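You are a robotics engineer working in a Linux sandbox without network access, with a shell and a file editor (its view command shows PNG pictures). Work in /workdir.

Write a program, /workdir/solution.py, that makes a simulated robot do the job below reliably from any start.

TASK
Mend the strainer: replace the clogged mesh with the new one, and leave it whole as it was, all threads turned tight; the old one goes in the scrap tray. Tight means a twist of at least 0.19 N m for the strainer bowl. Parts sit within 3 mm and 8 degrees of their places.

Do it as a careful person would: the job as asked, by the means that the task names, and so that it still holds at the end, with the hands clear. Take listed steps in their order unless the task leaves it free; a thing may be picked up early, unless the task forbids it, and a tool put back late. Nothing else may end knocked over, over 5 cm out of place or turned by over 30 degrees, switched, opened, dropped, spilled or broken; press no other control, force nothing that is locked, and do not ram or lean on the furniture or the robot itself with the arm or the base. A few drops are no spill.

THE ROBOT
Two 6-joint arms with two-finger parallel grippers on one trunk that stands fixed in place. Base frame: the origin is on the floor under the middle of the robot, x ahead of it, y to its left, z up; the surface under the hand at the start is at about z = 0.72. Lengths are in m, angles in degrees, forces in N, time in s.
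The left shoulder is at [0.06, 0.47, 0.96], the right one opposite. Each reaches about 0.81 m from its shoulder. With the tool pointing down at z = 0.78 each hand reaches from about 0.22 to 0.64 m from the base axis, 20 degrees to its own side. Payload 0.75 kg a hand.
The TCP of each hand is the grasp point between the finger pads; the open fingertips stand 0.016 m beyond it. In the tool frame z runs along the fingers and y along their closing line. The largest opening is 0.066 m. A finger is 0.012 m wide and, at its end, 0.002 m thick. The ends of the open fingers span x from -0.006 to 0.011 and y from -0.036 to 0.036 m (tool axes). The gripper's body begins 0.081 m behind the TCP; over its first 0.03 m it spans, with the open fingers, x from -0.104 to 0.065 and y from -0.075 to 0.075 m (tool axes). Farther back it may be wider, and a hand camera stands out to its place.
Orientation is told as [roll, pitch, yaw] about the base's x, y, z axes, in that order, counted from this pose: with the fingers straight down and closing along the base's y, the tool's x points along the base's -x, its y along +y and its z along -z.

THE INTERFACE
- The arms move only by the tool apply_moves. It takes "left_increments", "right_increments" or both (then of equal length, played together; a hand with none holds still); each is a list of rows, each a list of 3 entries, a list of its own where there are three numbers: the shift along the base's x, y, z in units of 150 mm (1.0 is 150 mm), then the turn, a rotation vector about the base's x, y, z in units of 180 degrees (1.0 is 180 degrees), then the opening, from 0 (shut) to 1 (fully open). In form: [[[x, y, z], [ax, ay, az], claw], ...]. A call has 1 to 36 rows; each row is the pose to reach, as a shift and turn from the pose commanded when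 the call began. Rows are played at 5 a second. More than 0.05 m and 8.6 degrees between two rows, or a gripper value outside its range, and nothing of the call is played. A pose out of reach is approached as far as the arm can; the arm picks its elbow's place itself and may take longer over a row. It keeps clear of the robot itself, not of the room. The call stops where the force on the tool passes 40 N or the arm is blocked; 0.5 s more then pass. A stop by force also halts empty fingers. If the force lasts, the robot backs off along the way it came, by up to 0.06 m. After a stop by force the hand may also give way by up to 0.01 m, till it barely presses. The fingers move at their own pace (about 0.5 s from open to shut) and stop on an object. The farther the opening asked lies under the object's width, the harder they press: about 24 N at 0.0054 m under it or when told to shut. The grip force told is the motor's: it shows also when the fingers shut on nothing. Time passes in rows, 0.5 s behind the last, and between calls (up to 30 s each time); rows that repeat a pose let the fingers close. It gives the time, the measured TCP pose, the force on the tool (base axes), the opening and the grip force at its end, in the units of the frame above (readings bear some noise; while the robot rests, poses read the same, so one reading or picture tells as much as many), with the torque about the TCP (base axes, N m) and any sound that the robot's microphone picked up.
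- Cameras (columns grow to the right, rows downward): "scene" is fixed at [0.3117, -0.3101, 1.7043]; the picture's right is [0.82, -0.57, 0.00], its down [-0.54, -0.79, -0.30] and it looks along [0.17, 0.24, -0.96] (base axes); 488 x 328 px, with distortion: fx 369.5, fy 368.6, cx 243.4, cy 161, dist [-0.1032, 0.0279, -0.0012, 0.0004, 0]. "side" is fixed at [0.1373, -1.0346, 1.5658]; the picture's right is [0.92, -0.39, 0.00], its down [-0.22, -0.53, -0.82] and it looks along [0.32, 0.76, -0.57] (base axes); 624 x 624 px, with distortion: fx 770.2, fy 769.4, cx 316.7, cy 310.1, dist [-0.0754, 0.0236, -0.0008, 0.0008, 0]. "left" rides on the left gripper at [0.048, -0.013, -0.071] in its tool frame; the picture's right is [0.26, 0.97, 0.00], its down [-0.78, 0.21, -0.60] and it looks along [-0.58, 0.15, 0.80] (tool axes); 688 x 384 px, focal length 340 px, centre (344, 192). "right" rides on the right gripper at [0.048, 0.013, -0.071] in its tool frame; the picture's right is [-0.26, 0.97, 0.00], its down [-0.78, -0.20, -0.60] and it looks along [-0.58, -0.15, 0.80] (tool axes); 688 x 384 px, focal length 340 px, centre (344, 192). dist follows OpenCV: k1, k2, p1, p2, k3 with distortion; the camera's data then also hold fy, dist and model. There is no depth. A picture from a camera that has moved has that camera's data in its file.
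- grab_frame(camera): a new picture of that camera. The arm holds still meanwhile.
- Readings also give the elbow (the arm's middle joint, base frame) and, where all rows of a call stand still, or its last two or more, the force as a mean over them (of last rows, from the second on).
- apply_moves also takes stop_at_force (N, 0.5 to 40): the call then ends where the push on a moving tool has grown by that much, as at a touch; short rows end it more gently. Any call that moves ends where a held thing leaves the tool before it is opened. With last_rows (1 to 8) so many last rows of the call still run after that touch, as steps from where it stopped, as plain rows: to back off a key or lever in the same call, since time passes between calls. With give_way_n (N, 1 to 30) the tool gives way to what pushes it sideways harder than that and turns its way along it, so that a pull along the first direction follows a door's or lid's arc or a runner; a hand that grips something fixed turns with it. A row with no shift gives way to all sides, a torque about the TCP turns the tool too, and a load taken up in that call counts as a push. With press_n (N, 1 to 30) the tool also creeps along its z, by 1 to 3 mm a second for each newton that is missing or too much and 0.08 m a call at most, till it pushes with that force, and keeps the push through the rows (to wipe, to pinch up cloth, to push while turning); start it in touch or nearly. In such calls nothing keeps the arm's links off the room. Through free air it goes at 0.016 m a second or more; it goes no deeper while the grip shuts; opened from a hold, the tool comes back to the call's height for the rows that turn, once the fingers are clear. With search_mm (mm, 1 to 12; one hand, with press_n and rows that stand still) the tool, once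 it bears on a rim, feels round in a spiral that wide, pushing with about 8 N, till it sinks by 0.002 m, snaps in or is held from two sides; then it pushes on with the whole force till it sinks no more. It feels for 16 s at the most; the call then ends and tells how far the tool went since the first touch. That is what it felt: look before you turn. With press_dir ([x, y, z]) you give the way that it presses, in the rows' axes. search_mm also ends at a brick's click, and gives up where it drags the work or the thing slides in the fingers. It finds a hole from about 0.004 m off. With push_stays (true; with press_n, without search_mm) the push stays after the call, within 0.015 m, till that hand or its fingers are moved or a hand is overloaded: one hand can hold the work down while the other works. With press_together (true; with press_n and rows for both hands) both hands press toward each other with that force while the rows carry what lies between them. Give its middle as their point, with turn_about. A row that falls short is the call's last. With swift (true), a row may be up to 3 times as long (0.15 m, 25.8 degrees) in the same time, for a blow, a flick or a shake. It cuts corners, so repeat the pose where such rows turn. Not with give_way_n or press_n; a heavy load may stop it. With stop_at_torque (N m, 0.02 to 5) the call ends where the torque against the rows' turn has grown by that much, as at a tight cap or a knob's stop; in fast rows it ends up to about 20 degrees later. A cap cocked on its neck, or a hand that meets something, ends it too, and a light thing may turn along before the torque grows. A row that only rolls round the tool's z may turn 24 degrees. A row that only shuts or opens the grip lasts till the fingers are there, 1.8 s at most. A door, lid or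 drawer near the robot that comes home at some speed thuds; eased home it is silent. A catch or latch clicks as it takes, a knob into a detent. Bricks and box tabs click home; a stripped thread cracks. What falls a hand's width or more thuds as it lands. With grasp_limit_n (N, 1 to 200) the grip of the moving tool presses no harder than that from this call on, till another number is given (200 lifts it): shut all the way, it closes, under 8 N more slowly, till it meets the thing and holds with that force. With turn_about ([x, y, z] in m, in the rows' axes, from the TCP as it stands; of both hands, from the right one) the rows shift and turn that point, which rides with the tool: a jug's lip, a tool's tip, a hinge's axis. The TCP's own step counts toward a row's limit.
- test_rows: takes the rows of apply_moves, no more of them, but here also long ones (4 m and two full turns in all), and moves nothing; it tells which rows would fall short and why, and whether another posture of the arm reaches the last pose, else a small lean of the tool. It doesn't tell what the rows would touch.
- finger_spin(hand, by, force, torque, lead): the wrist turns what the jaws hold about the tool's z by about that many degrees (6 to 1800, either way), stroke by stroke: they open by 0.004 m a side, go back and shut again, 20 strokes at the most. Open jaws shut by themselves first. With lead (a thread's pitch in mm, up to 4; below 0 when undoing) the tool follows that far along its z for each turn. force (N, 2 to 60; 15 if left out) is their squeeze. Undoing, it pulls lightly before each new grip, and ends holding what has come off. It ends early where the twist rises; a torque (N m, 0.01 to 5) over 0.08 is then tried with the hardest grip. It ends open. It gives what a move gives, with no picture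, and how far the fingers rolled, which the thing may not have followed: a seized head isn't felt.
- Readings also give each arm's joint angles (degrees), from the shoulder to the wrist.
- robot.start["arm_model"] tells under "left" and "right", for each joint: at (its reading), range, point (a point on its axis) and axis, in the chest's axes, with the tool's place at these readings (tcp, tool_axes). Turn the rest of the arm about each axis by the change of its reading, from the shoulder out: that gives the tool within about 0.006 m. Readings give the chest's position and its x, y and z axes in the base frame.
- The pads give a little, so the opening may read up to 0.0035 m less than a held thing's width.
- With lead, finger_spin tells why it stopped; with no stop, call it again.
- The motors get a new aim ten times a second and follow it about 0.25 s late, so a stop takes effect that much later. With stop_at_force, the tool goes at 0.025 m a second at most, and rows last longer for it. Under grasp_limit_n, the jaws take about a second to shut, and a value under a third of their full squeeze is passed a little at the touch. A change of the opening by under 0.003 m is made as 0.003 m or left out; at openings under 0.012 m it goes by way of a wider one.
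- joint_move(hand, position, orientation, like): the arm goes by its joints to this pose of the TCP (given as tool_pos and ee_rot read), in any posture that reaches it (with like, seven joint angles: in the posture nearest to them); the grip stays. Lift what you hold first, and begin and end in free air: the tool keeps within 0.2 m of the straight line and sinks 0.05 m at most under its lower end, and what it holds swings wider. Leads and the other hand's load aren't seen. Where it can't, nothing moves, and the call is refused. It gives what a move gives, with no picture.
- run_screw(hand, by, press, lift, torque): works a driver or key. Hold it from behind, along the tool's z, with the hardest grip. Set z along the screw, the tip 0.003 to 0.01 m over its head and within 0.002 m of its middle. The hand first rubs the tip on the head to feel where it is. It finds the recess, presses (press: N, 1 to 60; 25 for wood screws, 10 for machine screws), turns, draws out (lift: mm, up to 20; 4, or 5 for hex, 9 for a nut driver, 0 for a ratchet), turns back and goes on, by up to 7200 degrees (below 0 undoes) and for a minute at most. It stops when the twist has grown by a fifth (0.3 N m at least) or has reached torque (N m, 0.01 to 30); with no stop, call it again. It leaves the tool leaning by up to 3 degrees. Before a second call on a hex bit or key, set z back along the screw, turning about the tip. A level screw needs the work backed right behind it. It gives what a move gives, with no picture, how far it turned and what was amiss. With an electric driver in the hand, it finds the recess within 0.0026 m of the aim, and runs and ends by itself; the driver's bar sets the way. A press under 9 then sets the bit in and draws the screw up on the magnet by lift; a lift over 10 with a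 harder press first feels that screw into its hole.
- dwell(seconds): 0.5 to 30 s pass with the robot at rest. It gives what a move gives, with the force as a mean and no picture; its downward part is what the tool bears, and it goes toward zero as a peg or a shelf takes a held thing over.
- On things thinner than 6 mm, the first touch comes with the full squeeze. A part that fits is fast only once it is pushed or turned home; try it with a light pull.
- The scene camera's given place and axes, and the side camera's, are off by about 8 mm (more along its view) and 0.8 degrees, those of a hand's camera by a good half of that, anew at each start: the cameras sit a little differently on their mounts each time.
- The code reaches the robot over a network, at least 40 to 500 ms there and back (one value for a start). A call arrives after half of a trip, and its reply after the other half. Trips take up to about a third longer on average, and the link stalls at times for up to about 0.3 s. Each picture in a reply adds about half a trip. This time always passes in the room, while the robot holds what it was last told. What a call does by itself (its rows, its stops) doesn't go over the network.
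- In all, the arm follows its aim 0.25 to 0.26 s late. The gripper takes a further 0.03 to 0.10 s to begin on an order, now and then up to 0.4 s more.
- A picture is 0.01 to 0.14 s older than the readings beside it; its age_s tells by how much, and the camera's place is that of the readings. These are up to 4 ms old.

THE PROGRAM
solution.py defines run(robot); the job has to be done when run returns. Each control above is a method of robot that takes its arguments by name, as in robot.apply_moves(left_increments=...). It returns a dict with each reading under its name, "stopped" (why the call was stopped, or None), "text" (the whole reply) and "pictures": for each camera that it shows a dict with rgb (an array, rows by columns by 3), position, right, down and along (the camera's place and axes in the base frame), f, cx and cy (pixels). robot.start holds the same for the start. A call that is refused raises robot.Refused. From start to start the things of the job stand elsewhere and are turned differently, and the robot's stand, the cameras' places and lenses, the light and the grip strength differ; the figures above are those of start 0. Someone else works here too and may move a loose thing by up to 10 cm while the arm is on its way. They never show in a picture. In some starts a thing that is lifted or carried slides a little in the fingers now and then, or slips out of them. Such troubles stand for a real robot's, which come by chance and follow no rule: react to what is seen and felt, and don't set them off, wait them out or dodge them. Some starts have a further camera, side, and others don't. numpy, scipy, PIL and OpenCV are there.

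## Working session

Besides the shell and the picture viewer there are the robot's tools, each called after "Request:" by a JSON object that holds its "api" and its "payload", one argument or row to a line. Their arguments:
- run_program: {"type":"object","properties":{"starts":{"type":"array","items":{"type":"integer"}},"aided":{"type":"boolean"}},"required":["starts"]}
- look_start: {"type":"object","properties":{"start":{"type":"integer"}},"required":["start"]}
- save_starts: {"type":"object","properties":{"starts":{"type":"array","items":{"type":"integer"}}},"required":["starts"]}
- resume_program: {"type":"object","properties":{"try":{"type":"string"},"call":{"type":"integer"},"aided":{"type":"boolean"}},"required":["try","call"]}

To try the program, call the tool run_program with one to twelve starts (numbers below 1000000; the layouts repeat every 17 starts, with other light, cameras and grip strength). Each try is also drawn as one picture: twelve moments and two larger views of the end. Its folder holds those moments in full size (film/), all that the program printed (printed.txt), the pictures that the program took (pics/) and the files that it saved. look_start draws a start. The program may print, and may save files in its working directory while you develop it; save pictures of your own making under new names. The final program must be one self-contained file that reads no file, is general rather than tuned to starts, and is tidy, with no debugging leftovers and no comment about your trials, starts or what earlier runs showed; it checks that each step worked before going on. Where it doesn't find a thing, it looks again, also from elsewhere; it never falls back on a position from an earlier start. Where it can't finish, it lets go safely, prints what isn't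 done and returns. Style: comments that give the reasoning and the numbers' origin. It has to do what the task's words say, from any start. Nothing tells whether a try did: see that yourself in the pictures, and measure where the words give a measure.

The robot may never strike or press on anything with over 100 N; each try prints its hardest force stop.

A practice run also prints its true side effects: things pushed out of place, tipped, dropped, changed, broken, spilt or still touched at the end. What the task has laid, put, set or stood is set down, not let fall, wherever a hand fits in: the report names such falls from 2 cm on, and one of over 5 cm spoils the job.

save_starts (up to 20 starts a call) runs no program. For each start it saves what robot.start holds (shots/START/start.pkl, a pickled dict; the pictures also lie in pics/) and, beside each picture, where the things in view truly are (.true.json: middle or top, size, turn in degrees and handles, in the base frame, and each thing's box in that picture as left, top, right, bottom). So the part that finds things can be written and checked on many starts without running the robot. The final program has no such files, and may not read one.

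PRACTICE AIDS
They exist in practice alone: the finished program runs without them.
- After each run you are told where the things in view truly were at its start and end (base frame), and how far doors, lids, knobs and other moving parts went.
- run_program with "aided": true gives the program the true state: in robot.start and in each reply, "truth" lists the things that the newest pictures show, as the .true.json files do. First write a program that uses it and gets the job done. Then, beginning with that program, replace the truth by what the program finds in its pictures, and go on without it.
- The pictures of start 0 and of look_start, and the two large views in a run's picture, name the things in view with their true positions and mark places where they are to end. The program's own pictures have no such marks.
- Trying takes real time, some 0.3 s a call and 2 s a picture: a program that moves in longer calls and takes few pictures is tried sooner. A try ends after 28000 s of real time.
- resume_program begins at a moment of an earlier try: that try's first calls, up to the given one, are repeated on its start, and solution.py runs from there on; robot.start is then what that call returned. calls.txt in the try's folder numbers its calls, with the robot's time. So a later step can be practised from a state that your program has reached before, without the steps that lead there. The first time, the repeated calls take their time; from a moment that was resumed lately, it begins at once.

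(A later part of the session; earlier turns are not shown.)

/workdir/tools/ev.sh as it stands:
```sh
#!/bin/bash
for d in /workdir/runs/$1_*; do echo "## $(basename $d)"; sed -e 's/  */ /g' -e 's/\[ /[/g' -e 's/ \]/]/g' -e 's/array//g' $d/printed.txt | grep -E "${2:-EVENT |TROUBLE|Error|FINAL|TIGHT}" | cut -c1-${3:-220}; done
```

Request:
{"api": "run_program", "payload": {
  "starts": [251,252,253,254,255,265],
  "aided": true
}}

```text
start 251: the program ran to its end; ended at 454 s after 142 calls; force stops 0; side effects: strainer bowl on the floor; picture: runs/036_start251/film.png
truly, at the start (base frame, m): new mesh middle [0.366, 0.063, 0.765], turned -146.0 degrees; mesh plug middle [0.413, -0.13, 0.852], turned -90.0 degrees; strainer bowl middle [0.413, -0.13, 0.831], turned -90.0 degrees; clogged mesh middle [0.413, -0.13, 0.815], turned -90.0 degrees; scrap tray top [0.483, -0.38, 0.736], turned -90.0 degrees; scrap tray middle [0.483, -0.38, 0.744], turned -90.0 degrees; strainer stand middle [0.413, -0.13, 0.765], turned -90.0 degrees; strainer kit board middle [0.453, -0.13, 0.732], turned -90.0 degrees; leaflet middle [0.773, -0.168, 0.853], turned -87.0 degrees
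truly, at the end (base frame, m): new mesh middle [0.366, 0.063, 0.765], turned -146.0 degrees; mesh plug middle [0.413, -0.13, 0.852], turned -90.0 degrees; strainer bowl middle [-0.039, -0.556, 0.025], turned 164.0 degrees; clogged mesh middle [0.413, -0.13, 0.815], turned -90.0 degrees; scrap tray top [0.487, -0.384, 0.736], turned -91.0 degrees; blue thermometer middle [0.548, 0.374, 0.743], turned -90.0 degrees; air vent middle [0.61, 0.374, 0.762], turned -90.0 degrees; square parts block middle [0.579, 0.41, 0.733], turned -90.0 degrees; scrap tray middle [0.487, -0.384, 0.744], turned -91.0 degrees; blue valve cap middle [0.598, 0.58, 0.735], turned -90.0 degrees; red handle middle [0.661, 0.555, 0.73], turned -94.0 degrees; blue handle middle [0.709, 0.555, 0.73], turned -86.0 degrees; strainer stand middle [0.413, -0.13, 0.765], turned -90.0 degrees

start 252: the program ran to its end; ended at 850 s after 273 calls; force stops 0; side effects: strainer bowl on the floor; picture: runs/036_start252/film.png
truly, at the start (base frame, m): new mesh middle [0.478, 0.171, 0.765], turned 101.0 degrees; mesh plug middle [0.463, -0.08, 0.852], turned -90.0 degrees; strainer bowl middle [0.463, -0.08, 0.831], turned -90.0 degrees; clogged mesh middle [0.463, -0.08, 0.815], turned -90.0 degrees; scrap tray top [0.533, -0.33, 0.736], turned -90.0 degrees; scrap tray middle [0.533, -0.33, 0.744], turned -90.0 degrees; strainer stand middle [0.463, -0.08, 0.765], turned -90.0 degrees; strainer kit board middle [0.503, -0.08, 0.732], turned -90.0 degrees
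truly, at the end (base frame, m): new mesh middle [0.478, 0.171, 0.765], turned 101.0 degrees; mesh plug middle [0.463, -0.08, 0.852], turned -90.0 degrees; strainer bowl middle [0.337, -0.198, 0.025], turned 41.0 degrees; clogged mesh middle [0.463, -0.08, 0.815], turned -90.0 degrees; scrap tray top [0.537, -0.335, 0.736], turned -90.0 degrees; blue thermometer middle [0.598, 0.424, 0.743], turned -90.0 degrees; air vent middle [0.66, 0.424, 0.762], turned -90.0 degrees; square parts block middle [0.629, 0.46, 0.733], turned -90.0 degrees; red thermometer middle [0.598, 0.496, 0.743], turned -90.0 degrees; air vent middle [0.66, 0.496, 0.762], turned -90.0 degrees; blue valve cap middle [0.583, 0.565, 0.735], turned -90.0 degrees; blue valve cap middle [0.648, 0.565, 0.735], turned -90.0 degrees; blue valve cap middle [0.583, 0.63, 0.735], turned -90.0 degrees; blue valve cap middle [0.648, 0.63, 0.735], turned -90.0 degrees; red handle middle [0.711, 0.605, 0.73], turned -94.0 degrees; scrap tray middle [0.537, -0.335, 0.744], turned -90.0 degrees

start 253: the program ran to its end; ended at 1578 s after 512 calls; force stops 0; side effects: strainer bowl on the floor; strainer bowl was dropped, not set down; picture: runs/036_start253/film.png
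truly, at the start (base frame, m): new mesh middle [0.478, 0.123, 0.765], turned -132.0 degrees; mesh plug middle [0.413, -0.03, 0.852], turned -90.0 degrees; strainer bowl middle [0.413, -0.03, 0.831], turned -90.0 degrees; clogged mesh middle [0.413, -0.03, 0.815], turned -90.0 degrees; scrap tray top [0.483, -0.28, 0.736], turned -90.0 degrees; strainer stand middle [0.413, -0.03, 0.765], turned -90.0 degrees; scrap tray middle [0.483, -0.28, 0.744], turned -90.0 degrees; strainer kit board middle [0.453, -0.03, 0.732], turned -90.0 degrees
truly, at the end (base frame, m): new mesh middle [0.478, 0.123, 0.765], turned -132.0 degrees; mesh plug middle [0.413, -0.029, 0.852], turned -87.0 degrees; strainer bowl middle [-1.929, -0.108, 0.025], turned -6.0 degrees; clogged mesh middle [0.413, -0.03, 0.815], turned -90.0 degrees; scrap tray top [0.489, -0.298, 0.736], turned -83.0 degrees; blue thermometer middle [0.548, 0.474, 0.743], turned -90.0 degrees; air vent middle [0.61, 0.474, 0.762], turned -90.0 degrees; square parts block middle [0.579, 0.51, 0.733], turned -90.0 degrees; red thermometer middle [0.548, 0.546, 0.743], turned -90.0 degrees; air vent middle [0.61, 0.546, 0.762], turned -90.0 degrees; blue valve cap middle [0.533, 0.615, 0.735], turned -90.0 degrees; blue valve cap middle [0.598, 0.615, 0.735], turned -90.0 degrees; blue valve cap middle [0.533, 0.68, 0.735], turned -90.0 degrees; blue valve cap middle [0.598, 0.68, 0.735], turned -90.0 degrees; red handle middle [0.661, 0.655, 0.73], turned -94.0 degrees; scrap tray middle [0.489, -0.298, 0.744], turned -83.0 degrees

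start 254: the program ran to its end; ended at 1028 s after 327 calls; force stops 0; side effects: none; picture: runs/036_start254/film.png
truly, at the start (base frame, m): new mesh middle [0.48, 0.043, 0.765], turned 107.0 degrees; mesh plug middle [0.463, -0.08, 0.852], turned -90.0 degrees; strainer bowl middle [0.463, -0.08, 0.831], turned -90.0 degrees; clogged mesh middle [0.463, -0.08, 0.815], turned -90.0 degrees; scrap tray top [0.533, -0.33, 0.736], turned -90.0 degrees; strainer stand middle [0.463, -0.08, 0.765], turned -90.0 degrees; strainer kit board middle [0.503, -0.08, 0.732], turned -90.0 degrees; scrap tray middle [0.533, -0.33, 0.744], turned -90.0 degrees
truly, at the end (base frame, m): new mesh middle [0.48, 0.043, 0.765], turned 107.0 degrees; mesh plug middle [0.464, -0.08, 0.852], turned -90.0 degrees; strainer bowl middle [0.532, -0.216, 0.776], turned 155.0 degrees; clogged mesh middle [0.464, -0.08, 0.815], turned -90.0 degrees; scrap tray top [0.535, -0.337, 0.736], turned -88.0 degrees; scrap tray middle [0.535, -0.337, 0.744], turned -88.0 degrees; strainer stand middle [0.463, -0.08, 0.765], turned -90.0 degrees; strainer kit board middle [0.503, -0.08, 0.732], turned -90.0 degrees; leaflet middle [0.788, 0.039, 0.853], turned -93.0 degrees; red thermometer middle [0.598, 0.496, 0.743], turned -90.0 degrees; blue valve cap middle [0.583, 0.565, 0.735], turned -90.0 degrees; blue thermometer middle [0.598, 0.424, 0.743], turned -90.0 degrees; blue valve cap middle [0.583, 0.63, 0.735], turned -90.0 degrees; square parts block middle [0.629, 0.46, 0.733], turned -90.0 degrees; air vent middle [0.66, 0.496, 0.762], turned -90.0 degrees; air vent middle [0.66, 0.424, 0.762], turned -90.0 degrees

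start 255: the program ran to its end; ended at 1652 s after 544 calls; force stops 0; side effects: strainer bowl on the floor; picture: runs/036_start255/film.png
truly, at the start (base frame, m): new mesh middle [0.463, 0.127, 0.765], turned 154.0 degrees; mesh plug middle [0.513, -0.08, 0.852], turned -90.0 degrees; strainer bowl middle [0.513, -0.08, 0.831], turned -90.0 degrees; clogged mesh middle [0.513, -0.08, 0.815], turned -90.0 degrees; scrap tray top [0.583, -0.33, 0.736], turned -90.0 degrees; strainer stand middle [0.513, -0.08, 0.765], turned -90.0 degrees; strainer kit board middle [0.553, -0.08, 0.732], turned -90.0 degrees; scrap tray middle [0.583, -0.33, 0.744], turned -90.0 degrees
truly, at the end (base frame, m): new mesh middle [0.463, 0.127, 0.765], turned 154.0 degrees; mesh plug middle [0.514, -0.079, 0.852], turned -88.0 degrees; strainer bowl middle [0.018, -0.273, 0.024], turned 110.0 degrees; clogged mesh middle [0.514, -0.079, 0.815], turned -90.0 degrees; scrap tray top [0.59, -0.345, 0.736], turned -84.0 degrees; blue thermometer middle [0.648, 0.424, 0.743], turned -90.0 degrees; air vent middle [0.71, 0.424, 0.762], turned -90.0 degrees; square parts block middle [0.679, 0.46, 0.733], turned -90.0 degrees; red thermometer middle [0.648, 0.496, 0.743], turned -90.0 degrees; air vent middle [0.71, 0.496, 0.762], turned -90.0 degrees; blue valve cap middle [0.633, 0.565, 0.735], turned -90.0 degrees; blue valve cap middle [0.698, 0.565, 0.735], turned -90.0 degrees; blue valve cap middle [0.633, 0.63, 0.735], turned -90.0 degrees; blue valve cap middle [0.698, 0.63, 0.735], turned -90.0 degrees; red handle middle [0.761, 0.605, 0.73], turned -94.0 degrees; blue handle middle [0.809, 0.605, 0.73], turned -86.0 degrees

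start 265: the program ran to its end; ended at 1830 s after 633 calls; force stops 1, the hardest at 40 N; side effects: strainer bowl was dropped, not set down; picture: runs/036_start265/film.png
truly, at the start (base frame, m): new mesh middle [0.547, 0.312, 0.765], turned -143.0 degrees; mesh plug middle [0.463, 0.07, 0.852], turned -90.0 degrees; strainer bowl middle [0.463, 0.07, 0.831], turned -90.0 degrees; clogged mesh middle [0.463, 0.07, 0.815], turned -90.0 degrees; scrap tray top [0.533, -0.18, 0.736], turned -90.0 degrees; strainer stand middle [0.463, 0.07, 0.765], turned -90.0 degrees; scrap tray middle [0.533, -0.18, 0.744], turned -90.0 degrees; strainer kit board middle [0.503, 0.07, 0.732], turned -90.0 degrees
truly, at the end (base frame, m): new mesh middle [0.547, 0.312, 0.765], turned -143.0 degrees; mesh plug middle [0.464, 0.07, 0.852], turned -91.0 degrees; strainer bowl middle [0.463, 0.07, 0.837], turned 9.0 degrees; clogged mesh middle [0.464, 0.07, 0.815], turned -90.0 degrees; scrap tray top [0.533, -0.18, 0.736], turned -90.0 degrees; strainer stand middle [0.463, 0.07, 0.765], turned -90.0 degrees; strainer kit board middle [0.503, 0.07, 0.732], turned -90.0 degrees; scrap tray middle [0.533, -0.18, 0.744], turned -90.0 degrees; leaflet middle [0.82, 0.082, 0.853], turned -99.0 degrees
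```

```bash
cd /workdir; ls; ls runs | tail -20; tools/ev.sh 036 'INJECT|STEP|PLAN|FOUND|Trying|Giving|CRASH|STOP|WATCH' 220
```

```text
old
pics
runs
shots
solution.py
src
start0
tools
view
033_start222
033_start228
033_start231
033_start234
034_start163
034_start209
034_start238
034_start247
035_start238
035_start239
035_start240
035_start241
035_start248
035_start250
036_start251
036_start252
036_start253
036_start254
036_start255
036_start265
## 036_start251
 FOUND new mesh at [-46.7 192.4 763.1] tilt 0 err [0.3 -0.6 -1.9] truetilt 0
PLAN bowl right lean 0 roll -160 open 66 tilt 0 spot [2.0 -130.0 732.0]
INJECT drop [0.1 -101.2 812.1]
Trying again: the bowl slipped out of the fingers.
Giving up the bowl is nowhere to be seen
## 036_start252
 FOUND new mesh at [15.5 250.8 762.8] tilt 0 err [0.5 -0.2 -2.2] truetilt 0
PLAN bowl right lean 0 roll -160 open 66 tilt 0 spot [2.0 -130.0 732.0]
INJECT drop [-1.2 -84.7 833.0]
Trying again: the bowl slipped out of the fingers.
 FOUND bowl at [-4.9 -147.1 758.5] tilt 89 err [1.1 3.9 1.5] truetilt 90
PLAN bowl right lean 69 roll -145 open 66 tilt -19 spot [-46.0 -194.0 732.0]
STEP DONE 0
PLAN bowl right lean 0 roll -160 open 66 tilt 0 spot [-0.4 0.8 792.5]
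Trying again: the bowl is not where it was.
 FOUND bowl at [-50.8 -149.2 780.4] tilt 0 err [-0.8 0.8 4.4] truetilt 180
PLAN bowl right lean 0 roll 160 open 66 tilt 0 spot [-0.1 0.1 792.5]
INJECT drop [-29.4 -91.0 843.6]
Trying again: the bowl slipped out of the fingers.
 FOUND bowl at [-88.2 -155.0 756.3] tilt 91 err [0.8 0.0 -0.7] truetilt 90
PLAN bowl right lean 61 roll -155 open 66 tilt -11 spot [-62.0 -194.0 732.0]
PLAN bowl right lean 0 roll -130 open 66 tilt 0 spot [0.2 0.0 792.5]
STEP DONE 1
PLAN bowl right lean 6 roll -159 open 66 tilt 0 spot [2.0 -130.0 732.0]
INJECT drop [2.8 -98.1 812.6]
Trying again: the bowl slipped out of the fingers.
Giving up the bowl is nowhere to be seen
## 036_start253
 FOUND new mesh at [65.3 151.4 763.6] tilt 0 err [0.3 -1.6 -1.4] truetilt 0
PLAN bowl right lean 6 roll -159 open 66 tilt 0 spot [2.0 -130.0 732.0]
INJECT drop [1.2 -99.4 812.2]
Trying again: the bowl slipped out of the fingers.
 FOUND bowl at [9.4 -149.9 757.7] tilt 98 err [-0.6 5.1 -13.3] truetilt 69
PLAN bowl right lean 98 roll -118 open 66 tilt -98 spot [18.0 -130.0 732.0]
Trying again: the bowl is not where it was.
PLAN bowl right lean 71 roll -125 open 66 tilt -21 spot [18.0 -130.0 732.0]
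STEP DONE 0
PLAN bowl right lean 6 roll -159 open 66 tilt 0 spot [-0.6 0.6 792.5]
INJECT drop [-2.9 -63.5 871.7]
Trying again: the bowl slipped out of the fingers.
 FOUND bowl at [34.1 -138.9 760.4] tilt 88 err [-0.9 1.1 3.4] truetilt 90
PLAN bowl right lean 68 roll -125 open 66 tilt -18 spot [34.0 -130.0 732.0]
PLAN bowl right lean 6 roll 159 open 66 tilt 0 spot [-1.0 0.8 792.5]
STEP DONE 1
PLAN bowl right lean 6 roll -159 open 66 tilt 0 spot [2.0 -130.0 732.0]
INJECT drop [3.7 -129.6 799.6]
Trying again: the bowl slipped out of the fingers.
 FOUND bowl at [2.7 -130.9 778.8] tilt 0 err [-2.3 1.1 2.8] truetilt 0
STEP DONE 2
PLAN bowl right lean 6 roll -159 open 66 tilt 0 spot [-1.3 0.8 792.5]
Trying again: the bowl is not where it was.
 FOUND bowl at [80.2 -149.3 777.8] tilt 0 err [0.2 -0.3 1.8] truetilt 0
PLAN bowl right lean 6 roll 159 open 66 tilt 0 spot [-1.0 1.6 792.5]
INJECT drop [32.6 -59.7 871.9]
Trying again: the bowl slipped out of the fingers.
 FOUND bowl at [91.5 -73.0 755.2] tilt 87 err [-0.5 6.0 -7.8] truetilt 100
PLAN bowl right lean 67 roll -63 open 66 tilt -17 spot [66.0 -130.0 732.0]
PLAN bowl right lean 6 roll -128 open 66 tilt 0 spot [-0.8 1.1 792.5]
 go c299 t920 move [-0.3 -2.9 864.7] miss [0.2 13.1 42.8] F [1.5 7.1 24.2] w 0.0476 st 0.564 lag [-0.7 1.8 1.1] STOP the hand has met something
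Trying again: the hand has met something.
PLAN bowl right lean 6 roll 128 open 66 tilt 0 spot [-0.7 0.9 792.5]
 go c333 t1021 move [-5.0 1.0 863.9] miss [7.8 4.1 36.1] F [0.5 -1.5 19.3] w 0.0479 st 0.565 lag [0.1 1.5 0.7] STOP the hand has met something
Trying again: the hand has met something.
PLAN bowl right lean 6 roll -97 open 66 tilt 0 spot [-0.8 0.8 792.5]
 go c367 t1119 move [-0.5 -3.3 864.2] miss [-1.9 16.4 45.5] F [1.0 7.5 21.3] w 0.0479 st 0.562 lag [-0.9 2.0 1.1] STOP the hand has met something
Trying again: the hand has met something.
 FOUND bowl at [3.9 -116.0 759.7] tilt 96 err [-4.1 4.0 -16.3] truetilt 125
PLAN bowl right lean 56 roll 60 open 66 tilt -6 spot [2.0 -130.0 732.0]
Trying again: the bowl is not where it was.
PLAN bowl right lean 57 roll 55 open 66 tilt -7 spot [18.0 -130.0 732.0]
PLAN bowl right lean 6 roll 97 open 66 tilt 0 spot [-0.8 0.8 792.5]
STEP DONE 3
PLAN bowl right lean 6 roll -159 open 66 tilt 0 spot [2.0 -130.0 732.0]
INJECT drop [0.5 -29.4 884.8]
Trying again: the bowl slipped out of the fingers.
Giving up the bowl is nowhere to be seen
## 036_start254
 FOUND new mesh at [17.0 121.0 763.9] tilt 0 err [0.0 -2.0 -1.1] truetilt 0
PLAN bowl right lean 6 roll -159 open 66 tilt 0 spot [2.0 -130.0 732.0]
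INJECT drop [1.8 -42.4 879.8]
Trying again: the bowl slipped out of the fingers.
 FOUND bowl at [32.9 -125.5 752.2] tilt 95 err [3.9 1.5 -9.8] truetilt 98
PLAN bowl right lean 50 roll 89 open 66 tilt -0 spot [18.0 -130.0 732.0]
STEP DONE 0
PLAN bowl right lean 6 roll -159 open 66 tilt 0 spot [-0.4 0.1 792.5]
INJECT drop [12.4 -92.7 843.5]
Trying again: the bowl slipped out of the fingers.
 FOUND bowl at [21.1 -139.8 754.2] tilt 96 err [0.1 5.2 -14.8] truetilt 73
PLAN bowl right lean 96 roll -110 open 66 tilt -96 spot [34.0 -130.0 732.0]
Trying again: the fingers did not close on the bowl.
PLAN bowl right lean 114 roll 68 open 66 tilt 114 spot [34.0 -130.0 732.0]
PLAN bowl right lean 68 roll -59 open 66 tilt -18 spot [50.0 -130.0 732.0]
Trying again: the bowl is not where it was.
 FOUND bowl at [44.6 -123.4 754.2] tilt 92 err [0.6 0.6 -2.8] truetilt 89
PLAN bowl right lean 92 roll 131 open 66 tilt -92 spot [2.0 -130.0 732.0]
PLAN bowl right lean 93 roll -53 open 66 tilt -93 spot [50.0 -130.0 732.0]
PLAN bowl right lean 60 roll -30 open 66 tilt -10 spot [66.0 -130.0 732.0]
 go c252 t804 move [52.1 -126.4 795.5] miss [-0.2 1.0 4.9] F [-1.8 -2.2 -0.4] w 0.0 st 0.430 lag [0.1 -1.4 -0.5] STOP stopped in row 6 (right hand): the held thing left the tool; the commanded pose is now the measured on
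Trying again: the bowl slipped out of the fingers.
 FOUND bowl at [59.8 -126.8 742.1] tilt 90 err [4.8 1.2 -14.9] truetilt 89
PLAN bowl right lean 90 roll 154 open 66 tilt 90 spot [66.0 -130.0 732.0]
PLAN bowl right lean 49 roll -27 open 66 tilt 0 spot [66.0 -130.0 732.0]
 go c293 t932 move [65.6 -124.5 795.6] miss [0.6 1.0 3.6] F [-1.2 -0.5 0.1] w 0.0 st 0.411 lag [-0.1 -1.0 -0.5] STOP stopped in row 7 (right hand): the held thing left the tool; the commanded pose is now the measured one
Trying again: the bowl slipped out of the fingers.
 FOUND bowl at [83.0 -120.2 743.2] tilt 90 err [4.0 1.8 -13.8] truetilt 89
PLAN bowl right lean 60 roll -22 open 66 tilt -10 spot [66.0 -130.0 732.0]
Giving up the bowl could not be put in its place
## 036_start255
 FOUND new mesh at [-50.4 206.4 764.9] tilt 0 err [-0.4 -0.6 -0.1] truetilt 0
PLAN bowl right lean 12 roll -158 open 66 tilt 0 spot [2.0 -130.0 732.0]
INJECT drop [1.6 -94.7 811.0]
Trying again: the bowl slipped out of the fingers.
 FOUND bowl at [-21.0 -130.9 754.3] tilt 94 err [0.0 0.1 -2.7] truetilt 90
PLAN bowl right lean 49 roll 67 open 66 tilt 0 spot [2.0 -130.0 732.0]
STEP DONE 0
PLAN bowl right lean 18 roll -157 open 66 tilt 0 spot [-0.3 0.1 792.5]
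INJECT drop [1.9 -66.5 870.0]
Trying again: the bowl slipped out of the fingers.
 FOUND bowl at [22.6 -122.7 749.2] tilt 96 err [-0.4 0.3 -12.8] truetilt 99
PLAN bowl right lean 51 roll 91 open 66 tilt -1 spot [2.0 -130.0 732.0]
PLAN bowl right lean 12 roll 158 open 66 tilt 0 spot [-0.3 -0.1 792.5]
STEP DONE 1
PLAN bowl right lean 12 roll -158 open 66 tilt 0 spot [2.0 -130.0 732.0]
INJECT drop [-2.0 -97.5 813.9]
Trying again: the bowl slipped out of the fingers.
 FOUND bowl at [-4.7 -137.1 746.9] tilt 88 err [-2.7 4.9 -10.1] truetilt 90
PLAN bowl right lean 68 roll -130 open 66 tilt -18 spot [2.0 -130.0 732.0]
STEP DONE 2
PLAN bowl right lean 18 roll -157 open 66 tilt 0 spot [-0.5 0.5 792.5]
INJECT drop [2.9 -138.3 797.8]
Trying again: the bowl slipped out of the fingers.
 FOUND bowl at [0.5 -139.2 782.0] tilt 0 err [-2.5 -1.2 6.0] truetilt 180
PLAN bowl right lean 12 roll 158 open 66 tilt 0 spot [-0.1 0.1 792.5]
 go c338 t1022 move [-4.9 -1.2 863.9] miss [17.0 2.6 43.7] F [8.3 1.3 15.0] w 0.0476 st 0.563 lag [0.7 1.5 0.9] STOP the hand has met something
Trying again: the hand has met something.
 FOUND bowl at [31.8 -139.0 754.6] tilt 93 err [-0.2 0.0 -2.4] truetilt 90
PLAN bowl right lean 93 roll 154 open 60 tilt 93 spot [2.0 -130.0 732.0]
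PLAN bowl right lean 43 roll -27 open 66 tilt 0 spot [2.0 -130.0 732.0]
PLAN bowl right lean 12 roll -126 open 66 tilt 0 spot [-0.2 0.1 792.5]
STEP DONE 3
PLAN bowl right lean 12 roll -158 open 66 tilt 0 spot [2.0 -130.0 732.0]
INJECT drop [-0.5 -59.6 868.6]
Trying again: the bowl slipped out of the fingers.
 FOUND bowl at [-7.6 -118.3 758.0] tilt 91 err [0.4 2.7 -5.0] truetilt 99
PLAN bowl right lean 71 roll -137 open 66 tilt -21 spot [2.0 -130.0 732.0]
STEP DONE 4
PLAN bowl right lean 12 roll -158 open 66 tilt 0 spot [-0.4 0.2 792.5]
INJECT drop [-3.9 -54.7 878.0]
Trying again: the bowl slipped out of the fingers.
Giving up the bowl is nowhere to be seen
## 036_start265
 FOUND new mesh at [83.5 241.9 765.0] tilt 0 err [-0.5 -0.1 0.0] truetilt 0
PLAN bowl left lean 6 roll 159 open 66 tilt 0 spot [2.0 142.0 732.0]
INJECT drop [-0.1 68.6 860.5]
Trying again: the bowl slipped out of the fingers.
 FOUND bowl at [7.5 115.9 757.1] tilt 93 err [0.5 -3.1 -5.9] truetilt 99
PLAN bowl left lean 63 roll -70 open 66 tilt -13 spot [2.0 142.0 732.0]
STEP DONE 0
PLAN bowl left lean 6 roll 159 open 66 tilt 0 spot [-0.8 -1.2 792.5]
INJECT drop [-2.5 132.7 805.0]
Trying again: the bowl slipped out of the fingers.
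 FOUND bowl at [-4.8 132.7 779.7] tilt 0 err [-1.8 -0.3 3.7] truetilt 0
PLAN bowl left lean 6 roll -159 open 66 tilt 0 spot [-0.5 -0.6 792.5]
STEP DONE 1
PLAN bowl left lean 6 roll 159 open 66 tilt 0 spot [2.0 142.0 732.0]
INJECT drop [3.8 43.5 881.0]
Trying again: the bowl slipped out of the fingers.
 FOUND bowl at [40.0 127.2 750.5] tilt 94 err [4.0 -0.8 -11.5] truetilt 98
PLAN bowl left lean 64 roll -64 open 66 tilt -14 spot [50.0 142.0 732.0]
STEP DONE 2
PLAN bowl left lean 6 roll 159 open 66 tilt 0 spot [-0.5 -0.9 792.5]
INJECT drop [21.5 67.9 866.8]
Trying again: the bowl slipped out of the fingers.
 FOUND bowl at [83.3 78.1 753.8] tilt 94 err [-0.7 -6.9 -10.2] truetilt 100
PLAN bowl left lean 114 roll 57 open 66 tilt 94 spot [50.0 142.0 732.0]
PLAN bowl left lean 59 roll 52 open 66 tilt -9 spot [66.0 158.0 732.0]
PLAN bowl left lean 6 roll -159 open 66 tilt 0 spot [-0.5 -1.1 792.5]
STEP DONE 3
PLAN bowl left lean 6 roll 159 open 66 tilt 0 spot [2.0 142.0 732.0]
INJECT drop [0.3 39.3 880.6]
Trying again: the bowl slipped out of the fingers.
 FOUND bowl at [-4.9 124.3 758.2] tilt 98 err [-2.9 -3.7 -16.8] truetilt 122
PLAN bowl left lean 68 roll -65 open 66 tilt -18 spot [2.0 142.0 732.0]
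Trying again: the bowl is not where it was.
PLAN bowl left lean 53 roll -68 open 66 tilt -3 spot [2.0 142.0 732.0]
Trying again: the bowl is not where it was.
PLAN bowl left lean 54 roll -68 open 66 tilt -4 spot [2.0 142.0 732.0]
Trying again: the bowl is not where it was.
PLAN bowl left lean 54 roll -68 open 66 tilt -4 spot [2.0 142.0 732.0]
Trying again: the bowl is not where it was.
PLAN bowl left lean 53 roll -67 open 66 tilt -3 spot [2.0 142.0 732.0]
Trying again: the bowl is not where it was.
PLAN bowl left lean 54 roll -68 open 66 tilt -4 spot [2.0 142.0 732.0]
 go c447 t1329 move [19.7 137.4 770.1] miss [23.3 3.2 48.8] F [1.6 0.9 4.2] w 0.066 st 0.450 lag [0.4 0.0 0.7] STOP stopped in row 11 (left hand): the force on the tool passed its limit at 40 N (the readings are from aft
Trying again: stopped in row 11 (left hand): the force on the tool passed its limit at 40 N (the readings are from after the stop); the commanded pose is now the measured one.
PLAN bowl left lean 68 roll -61 open 66 tilt -18 spot [18.0 142.0 732.0]
Trying again: the bowl did not stay as it was put.
 FOUND bowl at [59.3 154.9 756.9] tilt 87 err [-1.7 -1.1 -0.1] truetilt 90
PLAN bowl left lean 47 roll 44 open 66 tilt 0 spot [66.0 158.0 732.0]
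STEP DONE 4
PLAN bowl left lean 6 roll 159 open 66 tilt 0 spot [-0.5 -1.8 792.5]
INJECT drop [59.0 136.5 787.8]
Trying again: the bowl slipped out of the fingers.
 FOUND bowl at [56.6 136.3 782.8] tilt 0 err [-1.4 -1.7 6.8] truetilt 180
PLAN bowl left lean 6 roll -159 open 66 tilt 0 spot [-0.3 -1.2 792.5]
 go c561 t1643 move [-3.4 -0.1 864.5] miss [14.5 -5.1 40.4] F [11.5 -7.2 15.7] w 0.0476 st 0.552 lag [0.6 1.5 0.5] STOP the hand has met something
Trying again: the hand has met something.
 FOUND bowl at [45.7 135.3 759.5] tilt 90 err [-1.3 -0.7 2.5] truetilt 90
PLAN bowl left lean 45 roll 27 open 66 tilt 0 spot [66.0 158.0 732.0]
PLAN bowl left lean 6 roll 128 open 66 tilt 0 spot [-0.4 -1.0 792.5]
STEP DONE 5
```

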